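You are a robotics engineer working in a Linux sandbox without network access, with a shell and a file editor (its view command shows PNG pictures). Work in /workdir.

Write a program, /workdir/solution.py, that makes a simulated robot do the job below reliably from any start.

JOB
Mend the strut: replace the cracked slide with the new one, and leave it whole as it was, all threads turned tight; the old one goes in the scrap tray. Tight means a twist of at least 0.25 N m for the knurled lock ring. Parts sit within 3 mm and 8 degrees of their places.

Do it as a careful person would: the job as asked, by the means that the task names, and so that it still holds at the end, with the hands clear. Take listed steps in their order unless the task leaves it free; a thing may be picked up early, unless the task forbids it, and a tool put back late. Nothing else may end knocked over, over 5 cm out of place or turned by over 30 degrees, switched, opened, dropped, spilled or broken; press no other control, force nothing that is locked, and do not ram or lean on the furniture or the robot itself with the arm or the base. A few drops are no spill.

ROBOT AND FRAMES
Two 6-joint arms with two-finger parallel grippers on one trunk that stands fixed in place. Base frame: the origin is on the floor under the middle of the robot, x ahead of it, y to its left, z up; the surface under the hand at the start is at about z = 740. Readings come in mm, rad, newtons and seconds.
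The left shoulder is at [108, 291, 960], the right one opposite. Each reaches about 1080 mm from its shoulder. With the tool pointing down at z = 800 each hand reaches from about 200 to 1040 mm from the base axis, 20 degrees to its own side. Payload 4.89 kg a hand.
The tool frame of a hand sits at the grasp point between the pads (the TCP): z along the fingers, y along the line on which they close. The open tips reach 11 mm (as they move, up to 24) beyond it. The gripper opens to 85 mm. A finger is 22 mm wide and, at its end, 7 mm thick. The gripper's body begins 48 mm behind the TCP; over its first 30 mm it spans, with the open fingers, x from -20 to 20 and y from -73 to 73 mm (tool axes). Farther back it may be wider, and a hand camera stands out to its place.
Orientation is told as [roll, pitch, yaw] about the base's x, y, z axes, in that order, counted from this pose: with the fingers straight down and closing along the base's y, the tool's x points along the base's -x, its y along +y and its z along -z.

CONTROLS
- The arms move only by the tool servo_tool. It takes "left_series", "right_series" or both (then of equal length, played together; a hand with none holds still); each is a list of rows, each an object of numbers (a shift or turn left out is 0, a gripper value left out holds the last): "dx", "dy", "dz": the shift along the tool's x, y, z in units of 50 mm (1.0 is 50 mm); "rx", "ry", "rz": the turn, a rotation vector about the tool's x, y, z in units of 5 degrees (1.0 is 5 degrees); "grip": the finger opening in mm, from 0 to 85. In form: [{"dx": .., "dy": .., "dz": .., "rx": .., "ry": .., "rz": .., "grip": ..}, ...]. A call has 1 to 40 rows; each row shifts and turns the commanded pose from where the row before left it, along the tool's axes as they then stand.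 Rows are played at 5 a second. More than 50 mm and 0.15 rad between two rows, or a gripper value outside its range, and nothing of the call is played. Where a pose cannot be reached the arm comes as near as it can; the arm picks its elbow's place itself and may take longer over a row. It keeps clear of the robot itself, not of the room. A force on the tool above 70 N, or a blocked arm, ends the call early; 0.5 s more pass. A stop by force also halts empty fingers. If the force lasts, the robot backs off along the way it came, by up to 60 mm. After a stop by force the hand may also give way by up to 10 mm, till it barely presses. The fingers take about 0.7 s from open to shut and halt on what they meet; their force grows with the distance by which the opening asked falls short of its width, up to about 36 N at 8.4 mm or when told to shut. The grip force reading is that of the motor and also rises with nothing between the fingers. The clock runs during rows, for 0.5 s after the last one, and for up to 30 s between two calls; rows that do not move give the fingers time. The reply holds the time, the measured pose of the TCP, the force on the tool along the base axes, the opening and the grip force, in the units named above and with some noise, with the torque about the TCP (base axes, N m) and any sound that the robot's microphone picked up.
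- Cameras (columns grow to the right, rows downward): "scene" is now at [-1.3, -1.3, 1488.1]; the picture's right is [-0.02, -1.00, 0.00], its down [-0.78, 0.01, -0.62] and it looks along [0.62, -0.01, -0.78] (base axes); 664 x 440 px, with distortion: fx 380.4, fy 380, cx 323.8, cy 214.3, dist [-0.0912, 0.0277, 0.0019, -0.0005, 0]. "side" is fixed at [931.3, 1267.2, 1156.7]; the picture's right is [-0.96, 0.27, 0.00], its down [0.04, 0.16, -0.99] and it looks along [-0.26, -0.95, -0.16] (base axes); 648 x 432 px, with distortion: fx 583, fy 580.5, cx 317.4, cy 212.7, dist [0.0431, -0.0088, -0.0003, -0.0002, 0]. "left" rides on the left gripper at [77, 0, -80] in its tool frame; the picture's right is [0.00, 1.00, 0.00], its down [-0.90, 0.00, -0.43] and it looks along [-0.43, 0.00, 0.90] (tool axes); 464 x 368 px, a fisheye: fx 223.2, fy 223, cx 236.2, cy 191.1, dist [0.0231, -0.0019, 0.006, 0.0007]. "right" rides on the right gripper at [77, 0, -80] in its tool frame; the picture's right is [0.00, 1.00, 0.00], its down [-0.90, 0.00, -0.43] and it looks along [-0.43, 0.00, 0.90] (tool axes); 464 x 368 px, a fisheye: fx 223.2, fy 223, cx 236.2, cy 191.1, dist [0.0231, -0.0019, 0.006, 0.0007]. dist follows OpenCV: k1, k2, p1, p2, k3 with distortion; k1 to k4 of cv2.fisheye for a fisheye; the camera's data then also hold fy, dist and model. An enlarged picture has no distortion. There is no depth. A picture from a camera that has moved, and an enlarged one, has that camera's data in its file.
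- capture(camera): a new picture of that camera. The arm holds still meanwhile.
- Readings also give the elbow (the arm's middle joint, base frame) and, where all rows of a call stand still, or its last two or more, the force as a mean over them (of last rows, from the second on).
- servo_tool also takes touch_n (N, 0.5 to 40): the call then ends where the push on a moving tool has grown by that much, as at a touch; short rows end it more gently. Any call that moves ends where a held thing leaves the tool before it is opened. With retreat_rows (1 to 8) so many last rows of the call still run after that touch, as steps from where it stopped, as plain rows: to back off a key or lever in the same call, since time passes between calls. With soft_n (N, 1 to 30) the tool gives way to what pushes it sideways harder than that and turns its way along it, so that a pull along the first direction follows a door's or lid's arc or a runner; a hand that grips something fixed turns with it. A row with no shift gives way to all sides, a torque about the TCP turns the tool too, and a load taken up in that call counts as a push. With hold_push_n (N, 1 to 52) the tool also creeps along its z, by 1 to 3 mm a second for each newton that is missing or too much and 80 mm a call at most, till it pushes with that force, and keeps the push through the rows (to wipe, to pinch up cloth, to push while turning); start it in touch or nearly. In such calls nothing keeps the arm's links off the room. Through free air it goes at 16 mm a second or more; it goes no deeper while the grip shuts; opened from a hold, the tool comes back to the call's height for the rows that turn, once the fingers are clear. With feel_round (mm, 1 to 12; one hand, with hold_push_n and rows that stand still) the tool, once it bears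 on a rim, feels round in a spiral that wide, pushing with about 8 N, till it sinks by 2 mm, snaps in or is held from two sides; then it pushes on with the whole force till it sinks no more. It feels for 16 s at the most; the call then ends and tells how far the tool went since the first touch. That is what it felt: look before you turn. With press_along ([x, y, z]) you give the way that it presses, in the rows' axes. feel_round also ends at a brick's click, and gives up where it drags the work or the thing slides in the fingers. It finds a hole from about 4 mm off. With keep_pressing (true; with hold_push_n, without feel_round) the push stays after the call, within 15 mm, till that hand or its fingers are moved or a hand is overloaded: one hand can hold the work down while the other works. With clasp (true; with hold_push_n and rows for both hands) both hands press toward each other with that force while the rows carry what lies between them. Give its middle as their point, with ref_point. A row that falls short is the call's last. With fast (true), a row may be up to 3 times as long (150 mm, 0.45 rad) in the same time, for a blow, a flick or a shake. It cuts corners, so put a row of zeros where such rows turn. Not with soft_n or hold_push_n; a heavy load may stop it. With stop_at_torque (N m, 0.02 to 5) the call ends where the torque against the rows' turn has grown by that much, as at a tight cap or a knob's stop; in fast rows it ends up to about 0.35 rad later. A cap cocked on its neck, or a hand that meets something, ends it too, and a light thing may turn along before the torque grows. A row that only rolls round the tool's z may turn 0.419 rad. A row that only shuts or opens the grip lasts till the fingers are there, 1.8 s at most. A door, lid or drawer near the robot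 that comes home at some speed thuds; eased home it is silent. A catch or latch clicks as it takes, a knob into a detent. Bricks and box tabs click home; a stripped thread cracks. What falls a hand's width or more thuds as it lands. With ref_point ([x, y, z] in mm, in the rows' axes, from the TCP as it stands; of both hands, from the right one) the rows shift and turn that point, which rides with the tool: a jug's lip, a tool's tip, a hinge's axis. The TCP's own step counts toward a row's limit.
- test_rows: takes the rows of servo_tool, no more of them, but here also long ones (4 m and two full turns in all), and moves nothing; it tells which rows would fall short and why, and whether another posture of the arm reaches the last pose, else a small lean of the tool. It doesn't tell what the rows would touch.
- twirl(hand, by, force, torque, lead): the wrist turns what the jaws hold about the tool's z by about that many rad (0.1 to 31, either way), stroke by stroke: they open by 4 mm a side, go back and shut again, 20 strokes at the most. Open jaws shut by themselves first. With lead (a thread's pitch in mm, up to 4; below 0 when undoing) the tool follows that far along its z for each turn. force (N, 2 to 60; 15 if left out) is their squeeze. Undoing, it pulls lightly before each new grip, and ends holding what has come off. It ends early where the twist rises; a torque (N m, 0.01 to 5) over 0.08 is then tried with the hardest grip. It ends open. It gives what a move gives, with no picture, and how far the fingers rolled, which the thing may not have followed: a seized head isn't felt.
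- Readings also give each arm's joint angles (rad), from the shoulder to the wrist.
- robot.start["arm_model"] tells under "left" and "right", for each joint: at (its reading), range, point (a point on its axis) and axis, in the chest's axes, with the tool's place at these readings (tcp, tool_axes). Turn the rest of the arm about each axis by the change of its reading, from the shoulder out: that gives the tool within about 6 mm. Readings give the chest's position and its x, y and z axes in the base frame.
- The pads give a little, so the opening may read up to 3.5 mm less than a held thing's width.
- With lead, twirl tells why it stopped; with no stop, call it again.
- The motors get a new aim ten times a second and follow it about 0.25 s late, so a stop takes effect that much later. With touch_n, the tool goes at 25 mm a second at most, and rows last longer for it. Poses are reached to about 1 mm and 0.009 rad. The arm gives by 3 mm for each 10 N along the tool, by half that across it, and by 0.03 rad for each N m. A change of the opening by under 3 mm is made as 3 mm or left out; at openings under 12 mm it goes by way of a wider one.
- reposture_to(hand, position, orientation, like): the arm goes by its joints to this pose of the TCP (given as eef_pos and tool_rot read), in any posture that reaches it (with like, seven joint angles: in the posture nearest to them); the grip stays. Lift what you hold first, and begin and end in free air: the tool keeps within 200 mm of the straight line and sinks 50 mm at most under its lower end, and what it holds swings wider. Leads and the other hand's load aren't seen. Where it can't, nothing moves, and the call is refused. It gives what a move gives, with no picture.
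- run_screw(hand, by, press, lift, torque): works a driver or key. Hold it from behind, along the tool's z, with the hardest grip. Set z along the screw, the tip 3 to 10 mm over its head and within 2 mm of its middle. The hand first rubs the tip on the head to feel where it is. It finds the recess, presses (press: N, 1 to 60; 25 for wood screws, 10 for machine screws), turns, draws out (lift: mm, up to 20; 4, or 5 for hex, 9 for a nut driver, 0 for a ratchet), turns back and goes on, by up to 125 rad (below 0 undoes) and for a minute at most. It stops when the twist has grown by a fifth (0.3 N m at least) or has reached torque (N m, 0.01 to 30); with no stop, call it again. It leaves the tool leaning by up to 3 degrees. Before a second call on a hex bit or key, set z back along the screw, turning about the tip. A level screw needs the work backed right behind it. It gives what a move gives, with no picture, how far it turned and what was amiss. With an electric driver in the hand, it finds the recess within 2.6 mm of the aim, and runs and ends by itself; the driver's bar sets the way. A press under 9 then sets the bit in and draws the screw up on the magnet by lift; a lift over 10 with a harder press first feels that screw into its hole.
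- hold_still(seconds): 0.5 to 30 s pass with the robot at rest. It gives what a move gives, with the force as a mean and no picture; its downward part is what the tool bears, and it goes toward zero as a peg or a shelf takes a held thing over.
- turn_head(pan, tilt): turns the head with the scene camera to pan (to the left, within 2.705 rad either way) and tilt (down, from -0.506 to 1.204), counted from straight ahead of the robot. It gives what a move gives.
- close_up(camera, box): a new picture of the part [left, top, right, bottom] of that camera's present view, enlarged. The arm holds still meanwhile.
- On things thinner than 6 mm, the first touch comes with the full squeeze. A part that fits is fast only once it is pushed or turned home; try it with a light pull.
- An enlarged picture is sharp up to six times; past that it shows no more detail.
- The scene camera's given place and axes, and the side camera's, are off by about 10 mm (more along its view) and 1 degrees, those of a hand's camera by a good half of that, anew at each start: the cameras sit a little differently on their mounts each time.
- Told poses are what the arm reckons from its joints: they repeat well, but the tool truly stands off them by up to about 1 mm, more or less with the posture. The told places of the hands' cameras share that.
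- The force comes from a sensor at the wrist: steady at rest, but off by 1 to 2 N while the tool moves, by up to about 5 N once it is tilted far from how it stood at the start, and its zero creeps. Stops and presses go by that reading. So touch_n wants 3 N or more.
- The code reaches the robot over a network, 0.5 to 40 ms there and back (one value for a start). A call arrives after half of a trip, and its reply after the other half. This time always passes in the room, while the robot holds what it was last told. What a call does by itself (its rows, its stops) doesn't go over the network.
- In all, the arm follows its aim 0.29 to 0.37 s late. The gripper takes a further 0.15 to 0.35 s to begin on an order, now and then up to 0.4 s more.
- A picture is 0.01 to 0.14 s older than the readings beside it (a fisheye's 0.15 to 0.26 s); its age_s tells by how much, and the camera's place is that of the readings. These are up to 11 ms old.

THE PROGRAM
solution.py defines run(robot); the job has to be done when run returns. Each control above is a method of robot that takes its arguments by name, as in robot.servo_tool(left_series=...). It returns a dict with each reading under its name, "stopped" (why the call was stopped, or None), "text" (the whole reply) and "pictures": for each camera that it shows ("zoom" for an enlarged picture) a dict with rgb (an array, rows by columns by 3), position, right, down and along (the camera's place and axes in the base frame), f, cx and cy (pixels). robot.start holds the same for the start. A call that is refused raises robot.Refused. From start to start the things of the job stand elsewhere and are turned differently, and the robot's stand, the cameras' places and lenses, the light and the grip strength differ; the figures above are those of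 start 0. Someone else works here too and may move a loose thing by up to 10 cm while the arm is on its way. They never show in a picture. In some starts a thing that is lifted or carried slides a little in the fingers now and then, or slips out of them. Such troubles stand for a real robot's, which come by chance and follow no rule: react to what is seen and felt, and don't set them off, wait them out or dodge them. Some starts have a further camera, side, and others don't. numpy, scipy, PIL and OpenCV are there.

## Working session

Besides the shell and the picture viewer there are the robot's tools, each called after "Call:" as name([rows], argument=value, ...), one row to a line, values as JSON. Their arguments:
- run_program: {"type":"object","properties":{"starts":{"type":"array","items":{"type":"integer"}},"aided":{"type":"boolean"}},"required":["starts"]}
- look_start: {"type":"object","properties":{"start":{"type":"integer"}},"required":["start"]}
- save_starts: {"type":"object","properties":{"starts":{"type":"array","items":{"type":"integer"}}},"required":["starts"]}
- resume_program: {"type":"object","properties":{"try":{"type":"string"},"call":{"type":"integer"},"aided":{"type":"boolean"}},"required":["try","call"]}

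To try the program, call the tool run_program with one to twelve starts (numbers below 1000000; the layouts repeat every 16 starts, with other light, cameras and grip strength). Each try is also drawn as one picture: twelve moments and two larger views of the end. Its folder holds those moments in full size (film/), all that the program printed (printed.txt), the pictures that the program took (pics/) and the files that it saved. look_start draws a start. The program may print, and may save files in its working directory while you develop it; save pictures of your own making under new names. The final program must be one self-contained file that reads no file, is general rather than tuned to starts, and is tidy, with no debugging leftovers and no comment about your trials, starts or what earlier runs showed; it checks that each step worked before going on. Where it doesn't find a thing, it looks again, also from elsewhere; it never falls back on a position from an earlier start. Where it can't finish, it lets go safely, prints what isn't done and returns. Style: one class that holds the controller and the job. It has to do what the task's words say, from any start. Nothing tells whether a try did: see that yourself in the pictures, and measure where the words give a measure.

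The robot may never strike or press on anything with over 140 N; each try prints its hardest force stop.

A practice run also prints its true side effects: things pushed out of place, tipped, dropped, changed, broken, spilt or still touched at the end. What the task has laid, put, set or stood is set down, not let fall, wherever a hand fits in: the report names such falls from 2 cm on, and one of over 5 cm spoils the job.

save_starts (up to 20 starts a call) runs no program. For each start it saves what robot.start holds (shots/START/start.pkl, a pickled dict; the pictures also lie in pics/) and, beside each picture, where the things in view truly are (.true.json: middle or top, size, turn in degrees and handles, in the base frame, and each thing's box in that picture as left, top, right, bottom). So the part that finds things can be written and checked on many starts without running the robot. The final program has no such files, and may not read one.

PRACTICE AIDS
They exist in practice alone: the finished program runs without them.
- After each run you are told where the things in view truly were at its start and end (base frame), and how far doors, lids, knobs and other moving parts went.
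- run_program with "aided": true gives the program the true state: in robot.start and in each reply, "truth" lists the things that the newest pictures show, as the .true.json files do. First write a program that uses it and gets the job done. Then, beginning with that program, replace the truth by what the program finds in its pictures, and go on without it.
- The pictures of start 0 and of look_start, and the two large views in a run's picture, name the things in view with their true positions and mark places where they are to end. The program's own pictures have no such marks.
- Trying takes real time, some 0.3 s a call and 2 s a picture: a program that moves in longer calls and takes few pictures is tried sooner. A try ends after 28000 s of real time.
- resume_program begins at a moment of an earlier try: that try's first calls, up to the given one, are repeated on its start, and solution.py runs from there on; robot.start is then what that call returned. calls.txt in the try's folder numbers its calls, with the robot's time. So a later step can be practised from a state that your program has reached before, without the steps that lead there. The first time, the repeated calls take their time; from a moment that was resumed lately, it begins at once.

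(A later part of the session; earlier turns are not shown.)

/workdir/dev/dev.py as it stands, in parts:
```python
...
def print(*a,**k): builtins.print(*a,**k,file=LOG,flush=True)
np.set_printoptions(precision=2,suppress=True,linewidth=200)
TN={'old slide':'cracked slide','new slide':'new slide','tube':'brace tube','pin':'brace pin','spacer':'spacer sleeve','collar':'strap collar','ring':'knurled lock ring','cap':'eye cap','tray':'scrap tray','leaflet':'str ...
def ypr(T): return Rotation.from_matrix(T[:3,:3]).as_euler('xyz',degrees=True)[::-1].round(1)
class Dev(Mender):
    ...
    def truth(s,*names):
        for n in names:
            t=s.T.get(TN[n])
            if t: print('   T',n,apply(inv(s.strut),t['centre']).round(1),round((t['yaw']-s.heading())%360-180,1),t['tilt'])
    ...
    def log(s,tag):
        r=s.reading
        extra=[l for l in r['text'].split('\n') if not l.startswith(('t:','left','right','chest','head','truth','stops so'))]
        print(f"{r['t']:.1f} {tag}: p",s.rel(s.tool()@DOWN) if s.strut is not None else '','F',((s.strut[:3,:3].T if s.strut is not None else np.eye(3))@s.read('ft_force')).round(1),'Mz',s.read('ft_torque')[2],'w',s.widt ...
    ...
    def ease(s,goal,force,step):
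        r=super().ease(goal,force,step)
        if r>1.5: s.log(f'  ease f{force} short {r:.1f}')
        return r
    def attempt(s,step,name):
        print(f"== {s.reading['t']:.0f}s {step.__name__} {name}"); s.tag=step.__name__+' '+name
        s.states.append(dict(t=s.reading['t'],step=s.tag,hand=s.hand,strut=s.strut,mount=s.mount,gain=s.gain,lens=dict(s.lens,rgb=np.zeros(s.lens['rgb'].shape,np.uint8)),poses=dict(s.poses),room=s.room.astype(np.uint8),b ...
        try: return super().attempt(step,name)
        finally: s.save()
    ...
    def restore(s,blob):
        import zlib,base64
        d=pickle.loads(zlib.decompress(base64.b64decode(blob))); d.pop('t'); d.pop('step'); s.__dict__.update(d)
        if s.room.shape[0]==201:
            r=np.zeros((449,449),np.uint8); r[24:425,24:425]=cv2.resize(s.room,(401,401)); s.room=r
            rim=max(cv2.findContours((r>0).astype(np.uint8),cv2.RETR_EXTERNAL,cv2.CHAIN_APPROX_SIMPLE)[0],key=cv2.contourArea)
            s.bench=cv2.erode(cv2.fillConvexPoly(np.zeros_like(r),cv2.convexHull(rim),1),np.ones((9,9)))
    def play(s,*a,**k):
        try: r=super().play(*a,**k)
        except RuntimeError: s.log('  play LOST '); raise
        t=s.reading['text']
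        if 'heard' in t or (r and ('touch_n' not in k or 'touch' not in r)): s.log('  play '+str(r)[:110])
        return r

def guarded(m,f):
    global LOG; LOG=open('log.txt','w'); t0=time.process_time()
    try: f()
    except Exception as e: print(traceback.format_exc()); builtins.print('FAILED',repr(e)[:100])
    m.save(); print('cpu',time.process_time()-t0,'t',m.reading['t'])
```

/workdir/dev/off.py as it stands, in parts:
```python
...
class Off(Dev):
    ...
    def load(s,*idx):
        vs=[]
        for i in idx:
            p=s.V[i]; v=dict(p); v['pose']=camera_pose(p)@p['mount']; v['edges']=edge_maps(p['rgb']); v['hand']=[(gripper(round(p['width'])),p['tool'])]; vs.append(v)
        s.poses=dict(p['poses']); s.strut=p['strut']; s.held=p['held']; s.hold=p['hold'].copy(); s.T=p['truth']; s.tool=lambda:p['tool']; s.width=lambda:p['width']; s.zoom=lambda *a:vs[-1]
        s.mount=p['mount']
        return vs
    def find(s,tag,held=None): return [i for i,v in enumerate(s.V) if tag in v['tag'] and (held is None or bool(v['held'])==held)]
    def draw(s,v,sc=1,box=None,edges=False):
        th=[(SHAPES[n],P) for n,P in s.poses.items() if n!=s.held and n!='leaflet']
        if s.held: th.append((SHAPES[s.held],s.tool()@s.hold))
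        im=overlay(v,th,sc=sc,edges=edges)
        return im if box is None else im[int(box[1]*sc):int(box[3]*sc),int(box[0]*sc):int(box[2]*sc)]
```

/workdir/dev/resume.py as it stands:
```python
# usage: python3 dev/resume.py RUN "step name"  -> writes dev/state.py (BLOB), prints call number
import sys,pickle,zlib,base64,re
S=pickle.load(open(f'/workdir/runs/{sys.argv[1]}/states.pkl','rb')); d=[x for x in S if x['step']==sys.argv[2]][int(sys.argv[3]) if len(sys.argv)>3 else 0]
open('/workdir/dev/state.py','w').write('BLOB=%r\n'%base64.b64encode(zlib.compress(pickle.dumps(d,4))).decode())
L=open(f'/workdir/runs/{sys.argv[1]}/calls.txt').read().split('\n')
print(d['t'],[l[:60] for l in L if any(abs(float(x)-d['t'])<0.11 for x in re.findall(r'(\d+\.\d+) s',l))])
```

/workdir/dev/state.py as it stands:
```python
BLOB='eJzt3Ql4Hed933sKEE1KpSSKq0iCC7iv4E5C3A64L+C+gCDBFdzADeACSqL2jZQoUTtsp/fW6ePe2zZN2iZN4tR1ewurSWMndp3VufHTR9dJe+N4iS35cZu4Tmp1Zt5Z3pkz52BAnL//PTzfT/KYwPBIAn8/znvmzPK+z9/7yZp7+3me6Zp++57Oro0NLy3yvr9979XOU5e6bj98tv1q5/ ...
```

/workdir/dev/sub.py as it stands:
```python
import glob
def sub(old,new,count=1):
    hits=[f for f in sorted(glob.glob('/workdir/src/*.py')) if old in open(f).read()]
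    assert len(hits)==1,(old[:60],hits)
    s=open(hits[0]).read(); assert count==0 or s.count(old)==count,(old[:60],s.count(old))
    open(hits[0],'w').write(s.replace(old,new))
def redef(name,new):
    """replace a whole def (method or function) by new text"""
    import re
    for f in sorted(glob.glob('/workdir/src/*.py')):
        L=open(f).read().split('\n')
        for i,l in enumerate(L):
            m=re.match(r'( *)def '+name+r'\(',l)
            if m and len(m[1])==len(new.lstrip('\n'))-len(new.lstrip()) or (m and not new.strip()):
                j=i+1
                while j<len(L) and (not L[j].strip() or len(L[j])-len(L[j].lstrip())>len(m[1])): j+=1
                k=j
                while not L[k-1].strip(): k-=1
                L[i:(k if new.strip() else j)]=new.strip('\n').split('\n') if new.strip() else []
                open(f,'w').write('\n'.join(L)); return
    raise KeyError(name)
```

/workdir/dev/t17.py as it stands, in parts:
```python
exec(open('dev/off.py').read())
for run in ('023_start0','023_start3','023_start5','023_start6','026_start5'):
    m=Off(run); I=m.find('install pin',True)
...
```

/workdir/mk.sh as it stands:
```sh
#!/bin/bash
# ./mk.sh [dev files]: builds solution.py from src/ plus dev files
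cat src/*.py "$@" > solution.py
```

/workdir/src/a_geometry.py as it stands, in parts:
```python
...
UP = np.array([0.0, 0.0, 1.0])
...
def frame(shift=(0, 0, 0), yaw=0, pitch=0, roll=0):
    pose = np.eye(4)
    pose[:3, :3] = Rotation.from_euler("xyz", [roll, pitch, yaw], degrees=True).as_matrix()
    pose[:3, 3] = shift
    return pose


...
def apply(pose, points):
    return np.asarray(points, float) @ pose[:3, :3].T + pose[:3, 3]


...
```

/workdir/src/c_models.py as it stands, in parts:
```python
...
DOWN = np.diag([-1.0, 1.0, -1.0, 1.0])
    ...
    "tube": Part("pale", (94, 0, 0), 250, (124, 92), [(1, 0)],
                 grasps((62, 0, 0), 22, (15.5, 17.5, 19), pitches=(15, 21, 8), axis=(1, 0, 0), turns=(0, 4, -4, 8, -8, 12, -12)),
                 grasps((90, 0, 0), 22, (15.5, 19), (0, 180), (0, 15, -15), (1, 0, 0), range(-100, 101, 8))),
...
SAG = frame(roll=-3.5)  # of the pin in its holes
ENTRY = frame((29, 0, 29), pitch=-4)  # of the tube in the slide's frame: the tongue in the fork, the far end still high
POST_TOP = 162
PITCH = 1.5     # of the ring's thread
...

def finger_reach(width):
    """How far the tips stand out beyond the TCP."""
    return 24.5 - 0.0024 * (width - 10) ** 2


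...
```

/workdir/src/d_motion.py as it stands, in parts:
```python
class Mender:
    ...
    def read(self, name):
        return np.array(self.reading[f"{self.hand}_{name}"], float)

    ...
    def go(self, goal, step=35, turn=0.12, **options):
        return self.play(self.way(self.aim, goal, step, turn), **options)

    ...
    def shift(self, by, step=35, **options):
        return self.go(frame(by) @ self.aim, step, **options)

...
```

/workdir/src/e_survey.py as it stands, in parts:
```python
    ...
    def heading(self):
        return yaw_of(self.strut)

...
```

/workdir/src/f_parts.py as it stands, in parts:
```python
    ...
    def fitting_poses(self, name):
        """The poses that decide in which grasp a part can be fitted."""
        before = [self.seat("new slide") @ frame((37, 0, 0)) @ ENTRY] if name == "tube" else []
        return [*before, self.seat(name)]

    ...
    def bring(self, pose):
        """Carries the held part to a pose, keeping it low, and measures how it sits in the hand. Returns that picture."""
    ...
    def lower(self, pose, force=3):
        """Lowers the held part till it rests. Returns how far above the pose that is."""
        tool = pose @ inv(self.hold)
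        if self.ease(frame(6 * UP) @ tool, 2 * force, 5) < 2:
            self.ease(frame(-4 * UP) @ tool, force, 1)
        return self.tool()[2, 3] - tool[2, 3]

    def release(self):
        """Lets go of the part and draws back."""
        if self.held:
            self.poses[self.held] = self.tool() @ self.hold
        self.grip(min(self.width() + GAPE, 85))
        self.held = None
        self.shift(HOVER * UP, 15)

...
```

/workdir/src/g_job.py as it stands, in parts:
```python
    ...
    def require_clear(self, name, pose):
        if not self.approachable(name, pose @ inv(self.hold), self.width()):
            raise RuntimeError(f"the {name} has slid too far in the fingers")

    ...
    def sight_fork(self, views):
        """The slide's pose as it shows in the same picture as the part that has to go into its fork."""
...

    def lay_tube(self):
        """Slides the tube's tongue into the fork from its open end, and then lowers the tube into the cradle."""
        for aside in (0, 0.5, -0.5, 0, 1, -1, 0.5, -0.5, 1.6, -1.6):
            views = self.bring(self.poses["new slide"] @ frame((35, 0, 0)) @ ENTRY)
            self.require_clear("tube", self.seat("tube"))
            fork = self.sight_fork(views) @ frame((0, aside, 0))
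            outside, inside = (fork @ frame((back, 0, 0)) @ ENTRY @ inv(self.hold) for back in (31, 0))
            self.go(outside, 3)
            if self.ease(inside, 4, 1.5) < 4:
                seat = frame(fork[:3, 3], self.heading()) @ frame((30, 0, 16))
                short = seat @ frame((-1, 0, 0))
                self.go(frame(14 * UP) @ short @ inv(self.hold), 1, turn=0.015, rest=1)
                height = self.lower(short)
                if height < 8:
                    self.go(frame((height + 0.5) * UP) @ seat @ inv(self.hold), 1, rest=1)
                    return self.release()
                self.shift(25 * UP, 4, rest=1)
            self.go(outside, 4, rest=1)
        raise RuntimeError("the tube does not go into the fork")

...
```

View /workdir/view/a.png

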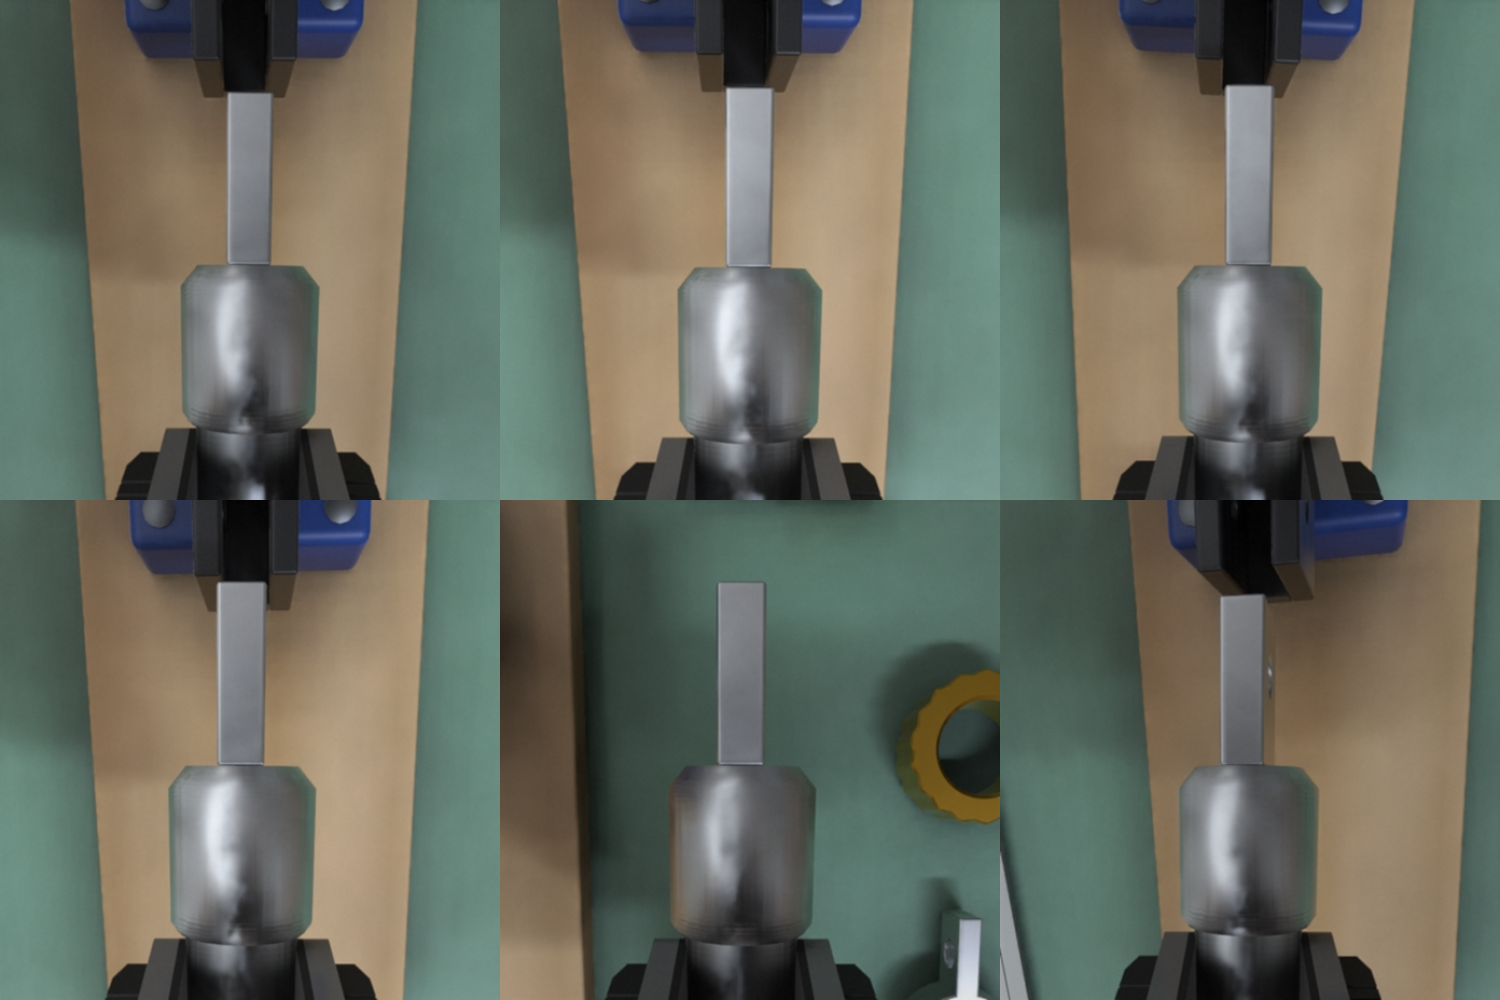

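```bash
cd /workdir; cat > /tmp/a.py <<'E'
exec(open('/workdir/dev/off.py').read())
import os
for run in ['026_start5','026_start6','028_start6','029_start1','029_start4','029_start7','029_start8','030_start10']:
    o=Off(run); idx=o.find('install tube')
    print(run)
    for k,i in enumerate(idx):
        p=o.V[i]; t=p['truth'].get('brace tube')
        if i+1>=len(o.V): continue
        q=o.V[i+1]
        o.strut=p['strut']
        if p['held']:
            P=p['tool']@p['hold']; Q=p['tool']@q['hold']
            print('  ',i,'prior',ypr(inv(o.strut)@P),'est',ypr(inv(o.strut)@Q),'hand',ypr(inv(o.strut)@p['tool']@DOWN),'T',t['yaw'],t['tilt'],(o.strut[:3,:3].T@(apply(Q,(94,0,0))-t['centre'])).round(1))
        else: print('  ',i,'lying',ypr(inv(o.strut)@q['poses']['tube']) if 'tube' in q['poses'] else '', t['tilt'])
print(t)
E
python3 /tmp/a.py
```

```text
026_start5
   46 lying [ 0.  1. -0.] 16
   47 lying [-0.3 -0.5 16.2] 16
   48 lying [-0.3 -0.5 16.2] 16
   49 lying [-0.5 -0.1 16.2] 16
   50 prior [-1.1 -0.3  0.2] est [-1.  -0.7  0.5] hand [ -5.4  14.3 -16.3] T -136.0 1 [0.8 0.6 1.2]
   51 lying [ 0.1  0.  -0.1] 0
   52 lying [ 0.4 -1.2 -0. ] 0
026_start6
   43 lying [ 0.  1. -0.] 12
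   44 lying [-0.2  1.1 12.7] 12
   45 lying [-0.2  1.1 12.7] 12
   46 lying [-0.2  0.8 12.9] 12
   47 prior [-0.4  0.1  0.4] est [-0.2 -0.7  1.2] hand [ -3.5  14.7 -12.1] T -135.0 0 [ 0.5 -1.9 -1.1]
   48 prior [-0.2 -0.1  0.2] est [-1.1  4.4  1. ] hand [ -3.8  15.2 -13.2] T -136.0 6 [ 0.2 -1.8  0.5]
   49 prior [-0.5  0.2 -0. ] est [-1.5  4.7  0.3] hand [ -3.4  11.  -14. ] T -137.0 6 [ 0.1 -1.2  0.1]
   50 prior [-0.4  0.  -0.2] est [-1.6  4.4 -0.1] hand [ -2.3   6.3 -14.3] T -137.0 6 [ 0.1 -1.6  0.6]
   51 prior [-0.1  1.   0. ] est [-0.1  0.8  0.3] hand [ -0.8   2.9 -14.1] T -135.0 3 [ 0.5 -1.3  1. ]
   52 lying [ 0.  1. -0.] 53
   53 lying [ 0.7  0.7 55.1] 53
   54 lying [ 0.7  0.7 55.1] 53
   55 lying [ 0.7  0.4 54.7] 53
   56 prior [0.1 0.2 0.1] est [-0.3  0.3 -1.3] hand [-12.5   8.4 -57.2] T -135.0 2 [-1.  -1.7 -1.3]
   57 lying [0.1 0.  0.1] 56
   58 lying [ 3.2  0.5 -0.3] 56
   59 lying [ 3.2  0.5 -0.3] 56
   60 lying [ 0.1  0.6 -0.4] 56
   61 lying [ 0.1  0.6 -0.4] 56
   62 lying [ 0.9 -0.6  0.1] 56
   63 prior [-0.1  0.1  0.3] est [ 0.   0.7 18. ] hand [ 0.  15.   0.4] T -135.0 57 [-0.1 -1.6  3.9]
   64 prior [-0.5  0.1  0.1] est [-0.4  0.1  0.1] hand [ -5.   13.6 -18.1] T -137.0 39 [ 0.4 -0.2  4. ]
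   65 prior [-0.1  0.3 -0.3] est [-0.   0.1 -0.9] hand [ -4.9  13.8 -18.5] T -137.0 38 [ 0.6 -0.6  3.6]
   66 prior [-0.4  0.3  0.1] est [-0.4  0.1 -0.2] hand [ -5.   14.  -17.6] T -137.0 39 [0.7 0.1 3.3]
   67 prior [-0.8  0.2  0. ] est [-0.6  0.   0.4] hand [ -5.3  14.2 -17.3] T -137.0 39 [0.  0.2 3.2]
   68 prior [-0.6  0.6  0.1] est [-0.6  0.7 -0. ] hand [ -5.4  14.7 -17.7] T -137.0 39 [-0.1 -0.1  3.7]
   69 prior [-0.   1.3  0.2] est [ 0.2  0.9 -5.6] hand [ -4.9  15.4 -17.6] T -136.0 38 [ 0.1 -0.3  3.2]
   70 lying [ 0.  1. -0.] 46
   71 lying [-0.7  1.8 45.9] 46
   72 lying [-0.7  1.8 45.9] 46
   73 lying [-1.   1.2 44.2] 46
   74 prior [-0.3  0.1  0.2] est [ 0.  -0.4  2.5] hand [-10.9  10.8 -44.9] T -135.0 1 [-0.3 -2.3 -1.6]
   75 prior [-0.5  0.1  0.2] est [-5.   4.6  2.3] hand [-11.8  10.8 -47.3] T -139.0 4 [ 0.  -3.6 -2.2]
   76 prior [0.1 0.1 0.3] est [0.1 0.1 1.1] hand [ -6.8   6.1 -48.7] T -134.0 1 [-0.6 -4.3 -2.2]
   77 prior [0.  0.  0.1] est [-0.1  0.   0.2] hand [ -7.    5.8 -49.7] T -134.0 2 [ 0.2 -3.6 -2.1]
   78 prior [-0.5  0.2  0.2] est [-0.6  0.4 -0.4] hand [ -7.4   6.  -49.7] T -134.0 2 [-0.5 -3.8 -2.8]
028_start6
   21 lying [-0.9  0.2 -0. ] 12
   22 lying [ -0.2   0.3 -11.7] 12
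   23 lying [ -0.2   0.3 -11.7] 12
   24 lying [-0.5 -0.3 -9.3] 12
   25 prior [-0.4 -4.1  0. ] est [-0.3 -5.2 -7.7] hand [-0.4 11.1  0.1] T -135.0 6 [-0.2 -1.6  1.6]
   26 lying [ 0.2  0.3 -0.1] 0
   27 lying [-0.4 -0.9  0.4] 0
029_start1
   43 lying [ 0.1  0.8 -1. ] 12
   44 lying [ 0.4  1.  12.1] 12
   45 lying [ 0.4  1.  12.1] 12
   46 lying [0.4 0.5 9.8] 12
   47 prior [ 0.  -4.  -0.1] est [ -0.4 -10.3  -2.6] hand [ 0.  10.9  0.1] T 180.0 4 [-1.1  0.4  6. ]
   48 lying [-0.2  0.  -0.1] 0
   49 lying [ 0.2  0.7 -0.6] 0
   50 lying [ 0.2  0.7 -0.6] 0
   51 lying [-0.2  0.3  0.1] 0
   52 prior [ 0.3 -3.8  0.1] est [  0.1 -11.3  -2.7] hand [ 0.2 11.2  0.1] T -180.0 4 [-1.2  1.1  6.6]
   53 prior [ 3.8 -3.6 -0.1] est [ 3.9 -1.9  2.9] hand [ 4.9 18.8  2.9] T -176.0 3 [-0.9  1.   0.7]
   54 prior [ 5.5 -3.9  0.1] est [ 5.5 -3.5  0.2] hand [ 5.4 16.8 -0.1] T -175.0 2 [-0.2  0.6  1. ]
   55 lying [0.1 0.2 0.1] 0
   56 lying [0.1 0.1 0.2] 0
   65 lying [-0.2  0.5 -1.3] 11
   66 lying [-0.1  0.  11.8] 11
   67 lying [-0.1  0.  11.8] 11
   68 lying [0.1 0.5 9.7] 11
   69 prior [-0.2 -3.8  0.1] est [ -0.4 -10.8  -0.8] hand [-0.1 11.1  0.3] T 179.0 3 [-1.3  1.6  7. ]
   70 prior [ 0.4 -3.6  0.2] est [ 0.6 -2.4  1.7] hand [ 1.  18.3  1.3] T -180.0 2 [-0.4  0.9  1.1]
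   71 prior [ 1.1 -3.8 -0.1] est [ 1.2 -3.5 -2.4] hand [ 0.9 17.  -0.5] T -179.0 1 [-0.2  1.9  1.3]
   72 lying [0.  0.2 0.1] 0
   73 lying [-0.3 -1.1  1.2] 0
029_start4
   49 lying [0.2 0.9 2.4] 12
   50 lying [ 0.3  0.6 13.4] 12
   51 lying [ 0.3  0.6 13.4] 12
   52 lying [0.8 0.2 9.7] 12
   53 prior [-0.3 -3.9  0.4] est [-0.1 -3.4 -1.7] hand [-0.2 11.1  0.5] T 179.0 4 [-0.9  0.5 -3.9]
   54 prior [-0.4 -3.7  0.1] est [-0.4 -3.9 -0.4] hand [ 0.  10.8  2.4] T 179.0 6 [-0.7  0.6 -3.9]
   55 prior [ 1.6 -4.   0.1] est [ 1.6 -4.6  0.9] hand [ 2.2 10.8  2.9] T -179.0 6 [-0.2  0.9 -2.9]
   56 prior [ 1.7 -3.8 -0.1] est [ 1.8 -3.9 -0.2] hand [ 2.  11.5  1.9] T -179.0 5 [-0.1  0.9 -3.1]
   57 prior [-0.5 -3.6  0. ] est [-0.8 -4.  -2. ] hand [-0.2 11.8  2.1] T 179.0 5 [-0.   0.7 -2.6]
   58 prior [ 2.  -3.8 -0.3] est [ 2.  -3.9 -0.3] hand [ 3.1 12.   3.9] T -178.0 6 [-0.2  0.5 -3.2]
   59 prior [ 2.5 -3.9  0.2] est [ 2.4 -3.9  8.8] hand [ 3.7 12.1  4.4] T -178.0 7 [-0.6  1.1 -3.1]
   60 prior [ 3.2 -3.7 -0.1] est [ 3.2 -3.6 -3. ] hand [ 2.  12.3 -4.7] T -177.0 3 [-0.1  1.2 -2.9]
   61 prior [ 1.1 -3.9  0.2] est [ 1.2 -4.4  0.6] hand [ 0.8 12.1 -1.5] T -179.0 2 [-0.8  0.6 -3. ]
   62 prior [-0.8 -3.9  0.1] est [-0.8 -3.8  0. ] hand [-1.3 12.6 -2. ] T 179.0 2 [-0.7  1.  -2.5]
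   63 prior [-0.1  1.1  1.9] est [0.2 1.2 2.2] hand [-0.1 17.6 -0.2] T 180.0 4 [-0.9  1.3 -2.5]
   64 lying [-0.2  0.8  2.2] 18
   65 lying [ 0.3  0.7 15.1] 18
   66 lying [ 0.3  0.7 15.1] 18
   67 lying [ 0.1  2.5 18.5] 18
   68 prior [-1.6 -4.  -0. ] est [-1.7 -4.6 -3.2] hand [ -4.6  10.8 -12.1] T 179.0 7 [-0.6  0.1 -2.2]
   69 lying [-0.  -0.1  0.2] 0
   70 lying [ 0.2 -0.9  0.2] 0
029_start7
   46 lying [-0.1  0.8  0.7] 12
   47 lying [ 0.1  1.8 12.2] 12
   48 lying [ 0.1  1.8 12.2] 12
   49 lying [-0.3  0.1 12.4] 12
   50 lying [-0.3  0.1 12.4] 12
   51 lying [-0.1  0.5 12.4] 12
   52 prior [-0.2 -3.8  0.4] est [-0.1 -4.8  0.1] hand [-1.1 11.3 -3.8] T -135.0 3 [0.3 0.4 0.9]
   53 lying [-0.1  0.1  0. ] 0
   54 lying [ 0.2 -0.1 -0.5] 0
029_start8
   43 lying [-0.1  0.9 -0.9] 1
   44 lying [-0.3 -0.4 -0.2] 1
   45 prior [ 0.2 -3.8 -0. ] est [ 0.4 -8.7 -4.1] hand [ 0. 11. -0.] T 180.0 3 [-1.9  1.4  5.3]
   46 prior [ 1.  -3.9 -0.2] est [ 1.2 -2.3  2. ] hand [ 2.  15.8  4. ] T -179.0 3 [-1.4  0.9  0.5]
   47 prior [ 1.8 -4.1 -0.3] est [ 1.9 -4.2 -5. ] hand [ 1.9 14.1  1.6] T -179.0 2 [-1.4  1.6  0.1]
   48 prior [ 3.3 -3.9 -0.1] est [ 2.8 -3.8  7.6] hand [ 4.8 14.2  6.7] T -177.0 5 [-1.4  1.   0.3]
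   49 prior [ 1.2 -3.9  0.1] est [ 1.7 -3.6 -7.7] hand [ 0.9 14.2 -1. ] T -179.0 3 [-1.4  1.7  0.6]
   50 prior [-0.3 -3.8  0.3] est [-0.4 -3.8  6.1] hand [ 1.4 14.   7.2] T 179.0 6 [-1.7  1.8 -0. ]
   51 lying [0.4 0.1 0.1] 0
   52 lying [ 0.5 -0.1  0.1] 0
030_start10
   12 lying [0.2 0.6 2. ] 114
   13 lying [ 2.4  0.3 38.5] 114
   14 lying [ 2.4  0.3 38.5] 45
   15 lying [-0.9  0.5  0. ] 45
   16 lying [-0.9  0.5  0. ] 52
   17 lying [-0.8  1.1  0. ] 52
   18 lying [-0.8  1.1  0. ] 15
   19 lying [ -1.9   1.1 -12.7] 15
   20 lying [ -1.9   1.1 -12.7] 15
   21 lying [ -2.5  -0.3 -10.3] 15
   22 prior [-0.4 -3.8  0. ] est [ 0.1 -4.9 -6.5] hand [-0.3 11.2  0. ] T 180.0 5 [ 0.2 -0.8  0.7]
   23 prior [ 1.8 -4.  -0. ] est [ 1.5 -4.5 -0.6] hand [ 3.2 12.   6.6] T -178.0 3 [ 0.1 -0.6  1.6]
   24 prior [ 1.5 -3.9  0. ] est [ 1.4 -3.8  0.4] hand [ 3.3 12.6  7.3] T -178.0 3 [ 0.4 -1.5  1.1]
   25 prior [ 2.4 -3.8 -0. ] est [ 2.4 -4.   0. ] hand [ 4.1 12.6  6.9] T -177.0 3 [ 0.3 -0.8  1.9]
   26 prior [ 0.  -3.8  0.1] est [-0.1 -4.   4.7] hand [ 1.8 12.8  7. ] T -180.0 3 [ 0.5 -1.3  1.6]
   27 lying [ 0.1  0.2 -0. ] 0
   28 lying [-0.2 -0.3  0.2] 0
{'name': 'brace tube', 'centre': [803.0, -195.0, 808.0], 'size': [212.0, 28.0, 28.0], 'yaw': -180.0, 'tilt': 0, 'foot_top_z': [794.0, 822.0]}
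```

```bash
cd /workdir; cp -r src /tmp/src_ctx5; cat > /tmp/e.py <<'E'
exec(open('/workdir/dev/sub.py').read())
sub('''turns=(0, 4, -4, 8, -8, 12, -12)),''','''turns=(13, -13)),''')
sub('''ENTRY = frame((29, 0, 29), pitch=-4)  # of the tube in the slide's frame: the tongue in the fork, the far end still high
''','''SKEW = 20       # of the tube to the fork while the tongue's corner finds the slot
''')
sub('''def finger_reach(width):''','''def entry(fork, depth, aside=0, skew=0):
    """The tube's pose with the lower half of its tongue so deep in the fork, and its far end above the cradle."""
    return fork @ frame((43.9 - depth, aside, 28), skew, -4) @ frame((11.8, 0, 0))


def finger_reach(width):''')
sub('''        before = [self.seat("new slide") @ frame((37, 0, 0)) @ ENTRY] if name == "tube" else []
''','''        before = [entry(self.seat("new slide"), -8, 0, skew) for skew in (SKEW, -SKEW) if name == "tube"]
''')
redef('lay_tube','''
    def hook_tongue(self, error):
        """Brings a corner of the tongue into the slot and against one cheek, so that the slide swings along with it."""
        fork = self.poses["new slide"]
        side = -1 if (inv(self.strut) @ fork)[1, 0] > 0.05 else 1
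        views = self.bring(entry(fork, -8, -5 * side, SKEW * side))
        self.require_clear("tube", self.seat("tube"))
        fork = self.sight_fork(views)
        outside, inside = (entry(fork, depth, side * (0.6 * depth + error - 0.5), SKEW * side) @ inv(self.hold) for depth in (-4, 2.5))
        self.go(outside, 2)
        if self.ease(inside, 4, 0.7) < 2:
            self.poses["new slide"] = fork = fork @ frame(yaw=4 * side)
            self.go(entry(fork, 4) @ inv(self.hold), 2, turn=0.03, rest=1)
            if self.ease(entry(fork, 26) @ inv(self.hold), 4, 1.5) < 4:
                return True
        self.go(entry(fork, -8) @ inv(self.hold), 3, turn=0.05, rest=1)
        return False

    def lay_tube(self):
        """Slides the tube's tongue into the fork from its open end, and then lowers the tube into the cradle."""
        for error in (0, 0, 1, -1, 0, 2, -2):
            if self.hook_tongue(error):
                seat = frame(self.poses["new slide"][:3, 3], self.heading()) @ frame((30, 0, 16))
                short = seat @ frame((-1, 0, 0))
                self.go(frame(14 * UP) @ short @ inv(self.hold), 1, turn=0.015, rest=1)
                self.poses["new slide"] = seat @ frame((-30, 0, -16))
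                height = self.lower(short)
                if height < 8:
                    self.go(frame((height + 0.5) * UP) @ seat @ inv(self.hold), 1, rest=1)
                    return self.release()
                self.shift(30 * UP, 4, rest=1)
        raise RuntimeError("the tube does not go into the fork")
''')
E
python3 /tmp/e.py
sed -i "s/'touch' not in r/'changed by as much' not in r/" dev/dev.py
python3 - <<'E'
import numpy as np
th=np.radians(20)
# leading corner position relative to tip centre
print(-4*np.sin(th),4*np.cos(th))
for depth in (-4,-1.37,0,1.37,2.5):
    y=0.6*depth-0.5
    d=depth+1.37; yc=y+3.76
    print(depth,'d',round(d,2),'yc',round(yc,2),'near limit yc>',round(min(d/np.tan(th)-4.55,2.97),2),'far contact yc>',round(4.55-d*np.tan(th),2))
E
```

```text
-1.3680805733026749 3.7587704831436337
-4 d -2.63 yc 0.86 near limit yc> -11.78 far contact yc> 5.51
-1.37 d 0.0 yc 2.44 near limit yc> -4.55 far contact yc> 4.55
0 d 1.37 yc 3.26 near limit yc> -0.79 far contact yc> 4.05
1.37 d 2.74 yc 4.08 near limit yc> 2.97 far contact yc> 3.55
2.5 d 3.87 yc 4.76 near limit yc> 2.97 far contact yc> 3.14
```

```bash
cd /workdir; cat > /tmp/e.py <<'E'
exec(open('/workdir/dev/sub.py').read())
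sub("0.6 * depth + error - 0.5","0.6 * depth + error")
sub("frame(yaw=4 * side)","frame(yaw=side * (4 + 1.3 * error))")
E
python3 /tmp/e.py
cat > dev/x8.py <<'E'
def run(robot):
    m=Dev(robot); m.restore(BLOB)
    def f():
        for k in range(2):
            m.attempt(m.install,'tube'); m.truth('tube','new slide')
            if k<1: m.attempt(m.remove,'tube'); m.truth('tube')
    guarded(m,f)
E
python3 dev/resume.py 029_start4 "install tube"; ./mk.sh dev/dev.py dev/state.py dev/x8.py
```

```text
451.0 ['244 451.0 s servo_tool', '245 451.0 s close_up']
```

Call:
resume_program(try="029_start4", call=245, aided=true)

```text
start 4: the program ran to its end; ended at 569 s after 78 calls; force stops 0; side effects: none; picture: runs/034_start4/film.png
truly, at the start (base frame, mm): new slide middle [1088.0, -260.0, 755.0], turned 111.0 degrees; brace tube middle [754.0, -345.0, 808.0], turned -180.0 degrees; brace pin middle [660.0, -334.0, 808.0], turned -180.0 degrees; spacer sleeve middle [630.0, -345.0, 833.0], turned -180.0 degrees; strap collar middle [620.0, -345.0, 851.0], turned -180.0 degrees; knurled lock ring middle [630.0, -345.0, 866.0], turned -180.0 degrees; eye cap middle [630.0, -345.0, 907.0], turned -180.0 degrees; cracked slide middle [644.0, -345.0, 807.0], turned -180.0 degrees; scrap tray top [385.0, -308.0, 744.0], turned 150.0 degrees; strut leaflet middle [632.0, -560.0, 873.0], turned -177.0 degrees; scrap tray middle [385.0, -308.0, 755.0], turned 150.0 degrees; set screw box middle [340.0, -620.0, 762.0], turned 177.0 degrees
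truly, at the end (base frame, mm): new slide middle [644.0, -345.0, 807.0], turned -180.0 degrees; brace tube middle [754.0, -345.0, 808.0], turned -180.0 degrees; brace pin middle [600.0, -244.0, 747.0], turned -180.0 degrees; spacer sleeve middle [539.0, -244.0, 751.0], turned -180.0 degrees; strap collar middle [740.0, -192.0, 747.0], turned -180.0 degrees; knurled lock ring middle [671.0, -192.0, 748.0], turned -137.0 degrees; eye cap middle [569.0, -184.0, 767.0], turned 180.0 degrees; cracked slide middle [384.0, -305.0, 759.0], turned 180.0 degrees; scrap tray top [385.0, -308.0, 744.0], turned 150.0 degrees; strut leaflet middle [632.0, -560.0, 873.0], turned -177.0 degrees; scrap tray middle [385.0, -308.0, 755.0], turned 150.0 degrees; seam tape roll middle [1080.0, -610.0, 746.0], turned 90.0 degrees
```

```bash
cd /workdir; cat > dev/l.sh <<'E'
#!/bin/bash
# compact full log of a run (default: last)
r=${1:-$(ls -t /workdir/runs | head -1)}; echo $r
sed 's/\[ */[/g; s/  */ /g' /workdir/runs/$r/log.txt | cut -c1-${2:-150}
E
chmod +x dev/l.sh; dev/l.sh
```

```text
034_start4
== 451s install tube
 loose tube 0.58 [30.9 88.8 14.3] [0.9 0.1 12. ] err [-0.3 0.3 0.5] -0 tilt 12
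 inhand tube kept 0.68 [0.1 0.4 0. 2.3 -0.1 1. ] slid 0.70 [-0.1 0.4 2.4 1.9 0.9 0.9] d 0.02
 fork 0.62 [-0.7 -0.2 52. ] [-0.3 -0. -0. ]
485.8 ease f3 short 6.8: p [95.4 2.6 86.2] [-2.5 14.4 -10.8] F [-0.6 1. -0.6] Mz 0.07 w 21.6 
 loose tube 0.57 [26.8 -1.3 69.4] [0.2 -1.2 -0.4] err [-2.5 1. 2.5] 0 tilt 0
 loose tube 0.53 [26.5 -1.4 68.6] [0.2 0.2 -0.3] err [-2.8 0.9 -0.5] 0 tilt 0
tube: the tube does not sit right
491.9 RECOVER held None: p [95.2 -56.3 172.7] [-2.5 14.8 -11. ] F [-0.6 0.2 0.3] Mz 0.04 w 36.0 
 T tube [123.3 -2. 68.8] 0.0 0
 T new slide [13.3 -1. 67.8] 0.0 1
== 497s remove tube
 loose tube 0.53 [26.5 -1.2 68.2] [-0.2 -1.6 -0. ] err [-2.9 0.3 2. ] -0 tilt 0
 loose tube 0.57 [26.3 -1.3 68.4] [0.2 0.2 0.2] err [-3. 1. -0.6] 0 tilt 0
 inhand tube kept 0.74 [-0. 0.4 0.1 0.6 -1.1 0.2] slid 0.76 [-1.1 0.4 2.8 0.7 1.3 0.2] d 0.02
520.4 ease f3 short 5.2: p [96.2 91.3 29.4] [0. 17.1 -0.2] F [-0.5 -0. -0.7] Mz 0.02 w 21.6 
 T tube [125.3 91. 48.7] 0.0 14
== 524s install tube
 loose tube 0.55 [30.8 87.6 14.7] [0.2 -0.1 3.1] err [-0.4 1. 1.1] 0 tilt 2
 loose tube 0.53 [30.7 87.7 15.3] [0.2 0.2 3.1] err [-0.6 1. 1.3] 0 tilt 2
 inhand tube kept 0.67 [0.6 0.5 0.4 1.5 -1.6 0.7] slid 0.75 [-0.7 0.5 3.7 1.2 1.4 0.6] d 0.08
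 fork 0.59 [-0.9 -0.3 52. ] [-2.5 0. -0. ]
562.8 ease f3 short 3.0: p [94.2 2.7 85.1] [-2.5 13.5 -11.7] F [-0.7 -0.2 -0.4] Mz 0.04 w 21.6 
 loose tube 0.58 [29.8 -0.4 67.6] [0.1 -0.1 -0. ] err [-0.5 0.7 -1. ] 0 tilt 0
 loose tube 0.59 [29.8 -0.4 67.6] [0.2 -0.3 -0. ] err [-0.5 0.8 -0.6] 0 tilt 0
 T tube [124.3 -1. 68.8] 0.0 0
 T new slide [14.3 -1. 67.8] 0.0 3
cpu 7.2185356679999995 t 569.0
```

```bash
cd /workdir; cat > /tmp/a.py <<'E'
exec(open('/workdir/dev/off.py').read())
o=Off('034_start4'); print([(i,v['tag'],v['held']) for i,v in enumerate(o.V)])
ims=[]
for i in (2,3,4):
    v=o.load(i)[0]
    if i==2: o.hold=o.V[3]['hold']
    else: o.poses=o.V[5]['poses']
    ims.append(cv2.resize(o.draw(v,sc=1.5),(660,660)))
cv2.imwrite('/workdir/view/a.png',np.hstack(ims)[...,::-1])
E
python3 /tmp/a.py
```

```text
[(0, 'install tube', None), (1, 'install tube', None), (2, 'install tube', 'tube'), (3, 'install tube', None), (4, 'install tube', None), (5, 'remove tube', None), (6, 'remove tube', None), (7, 'remove tube', 'tube'), (8, 'install tube', None), (9, 'install tube', None), (10, 'install tube', None), (11, 'install tube', None), (12, 'install tube', 'tube'), (13, 'install tube', None), (14, 'install tube', None)]
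```

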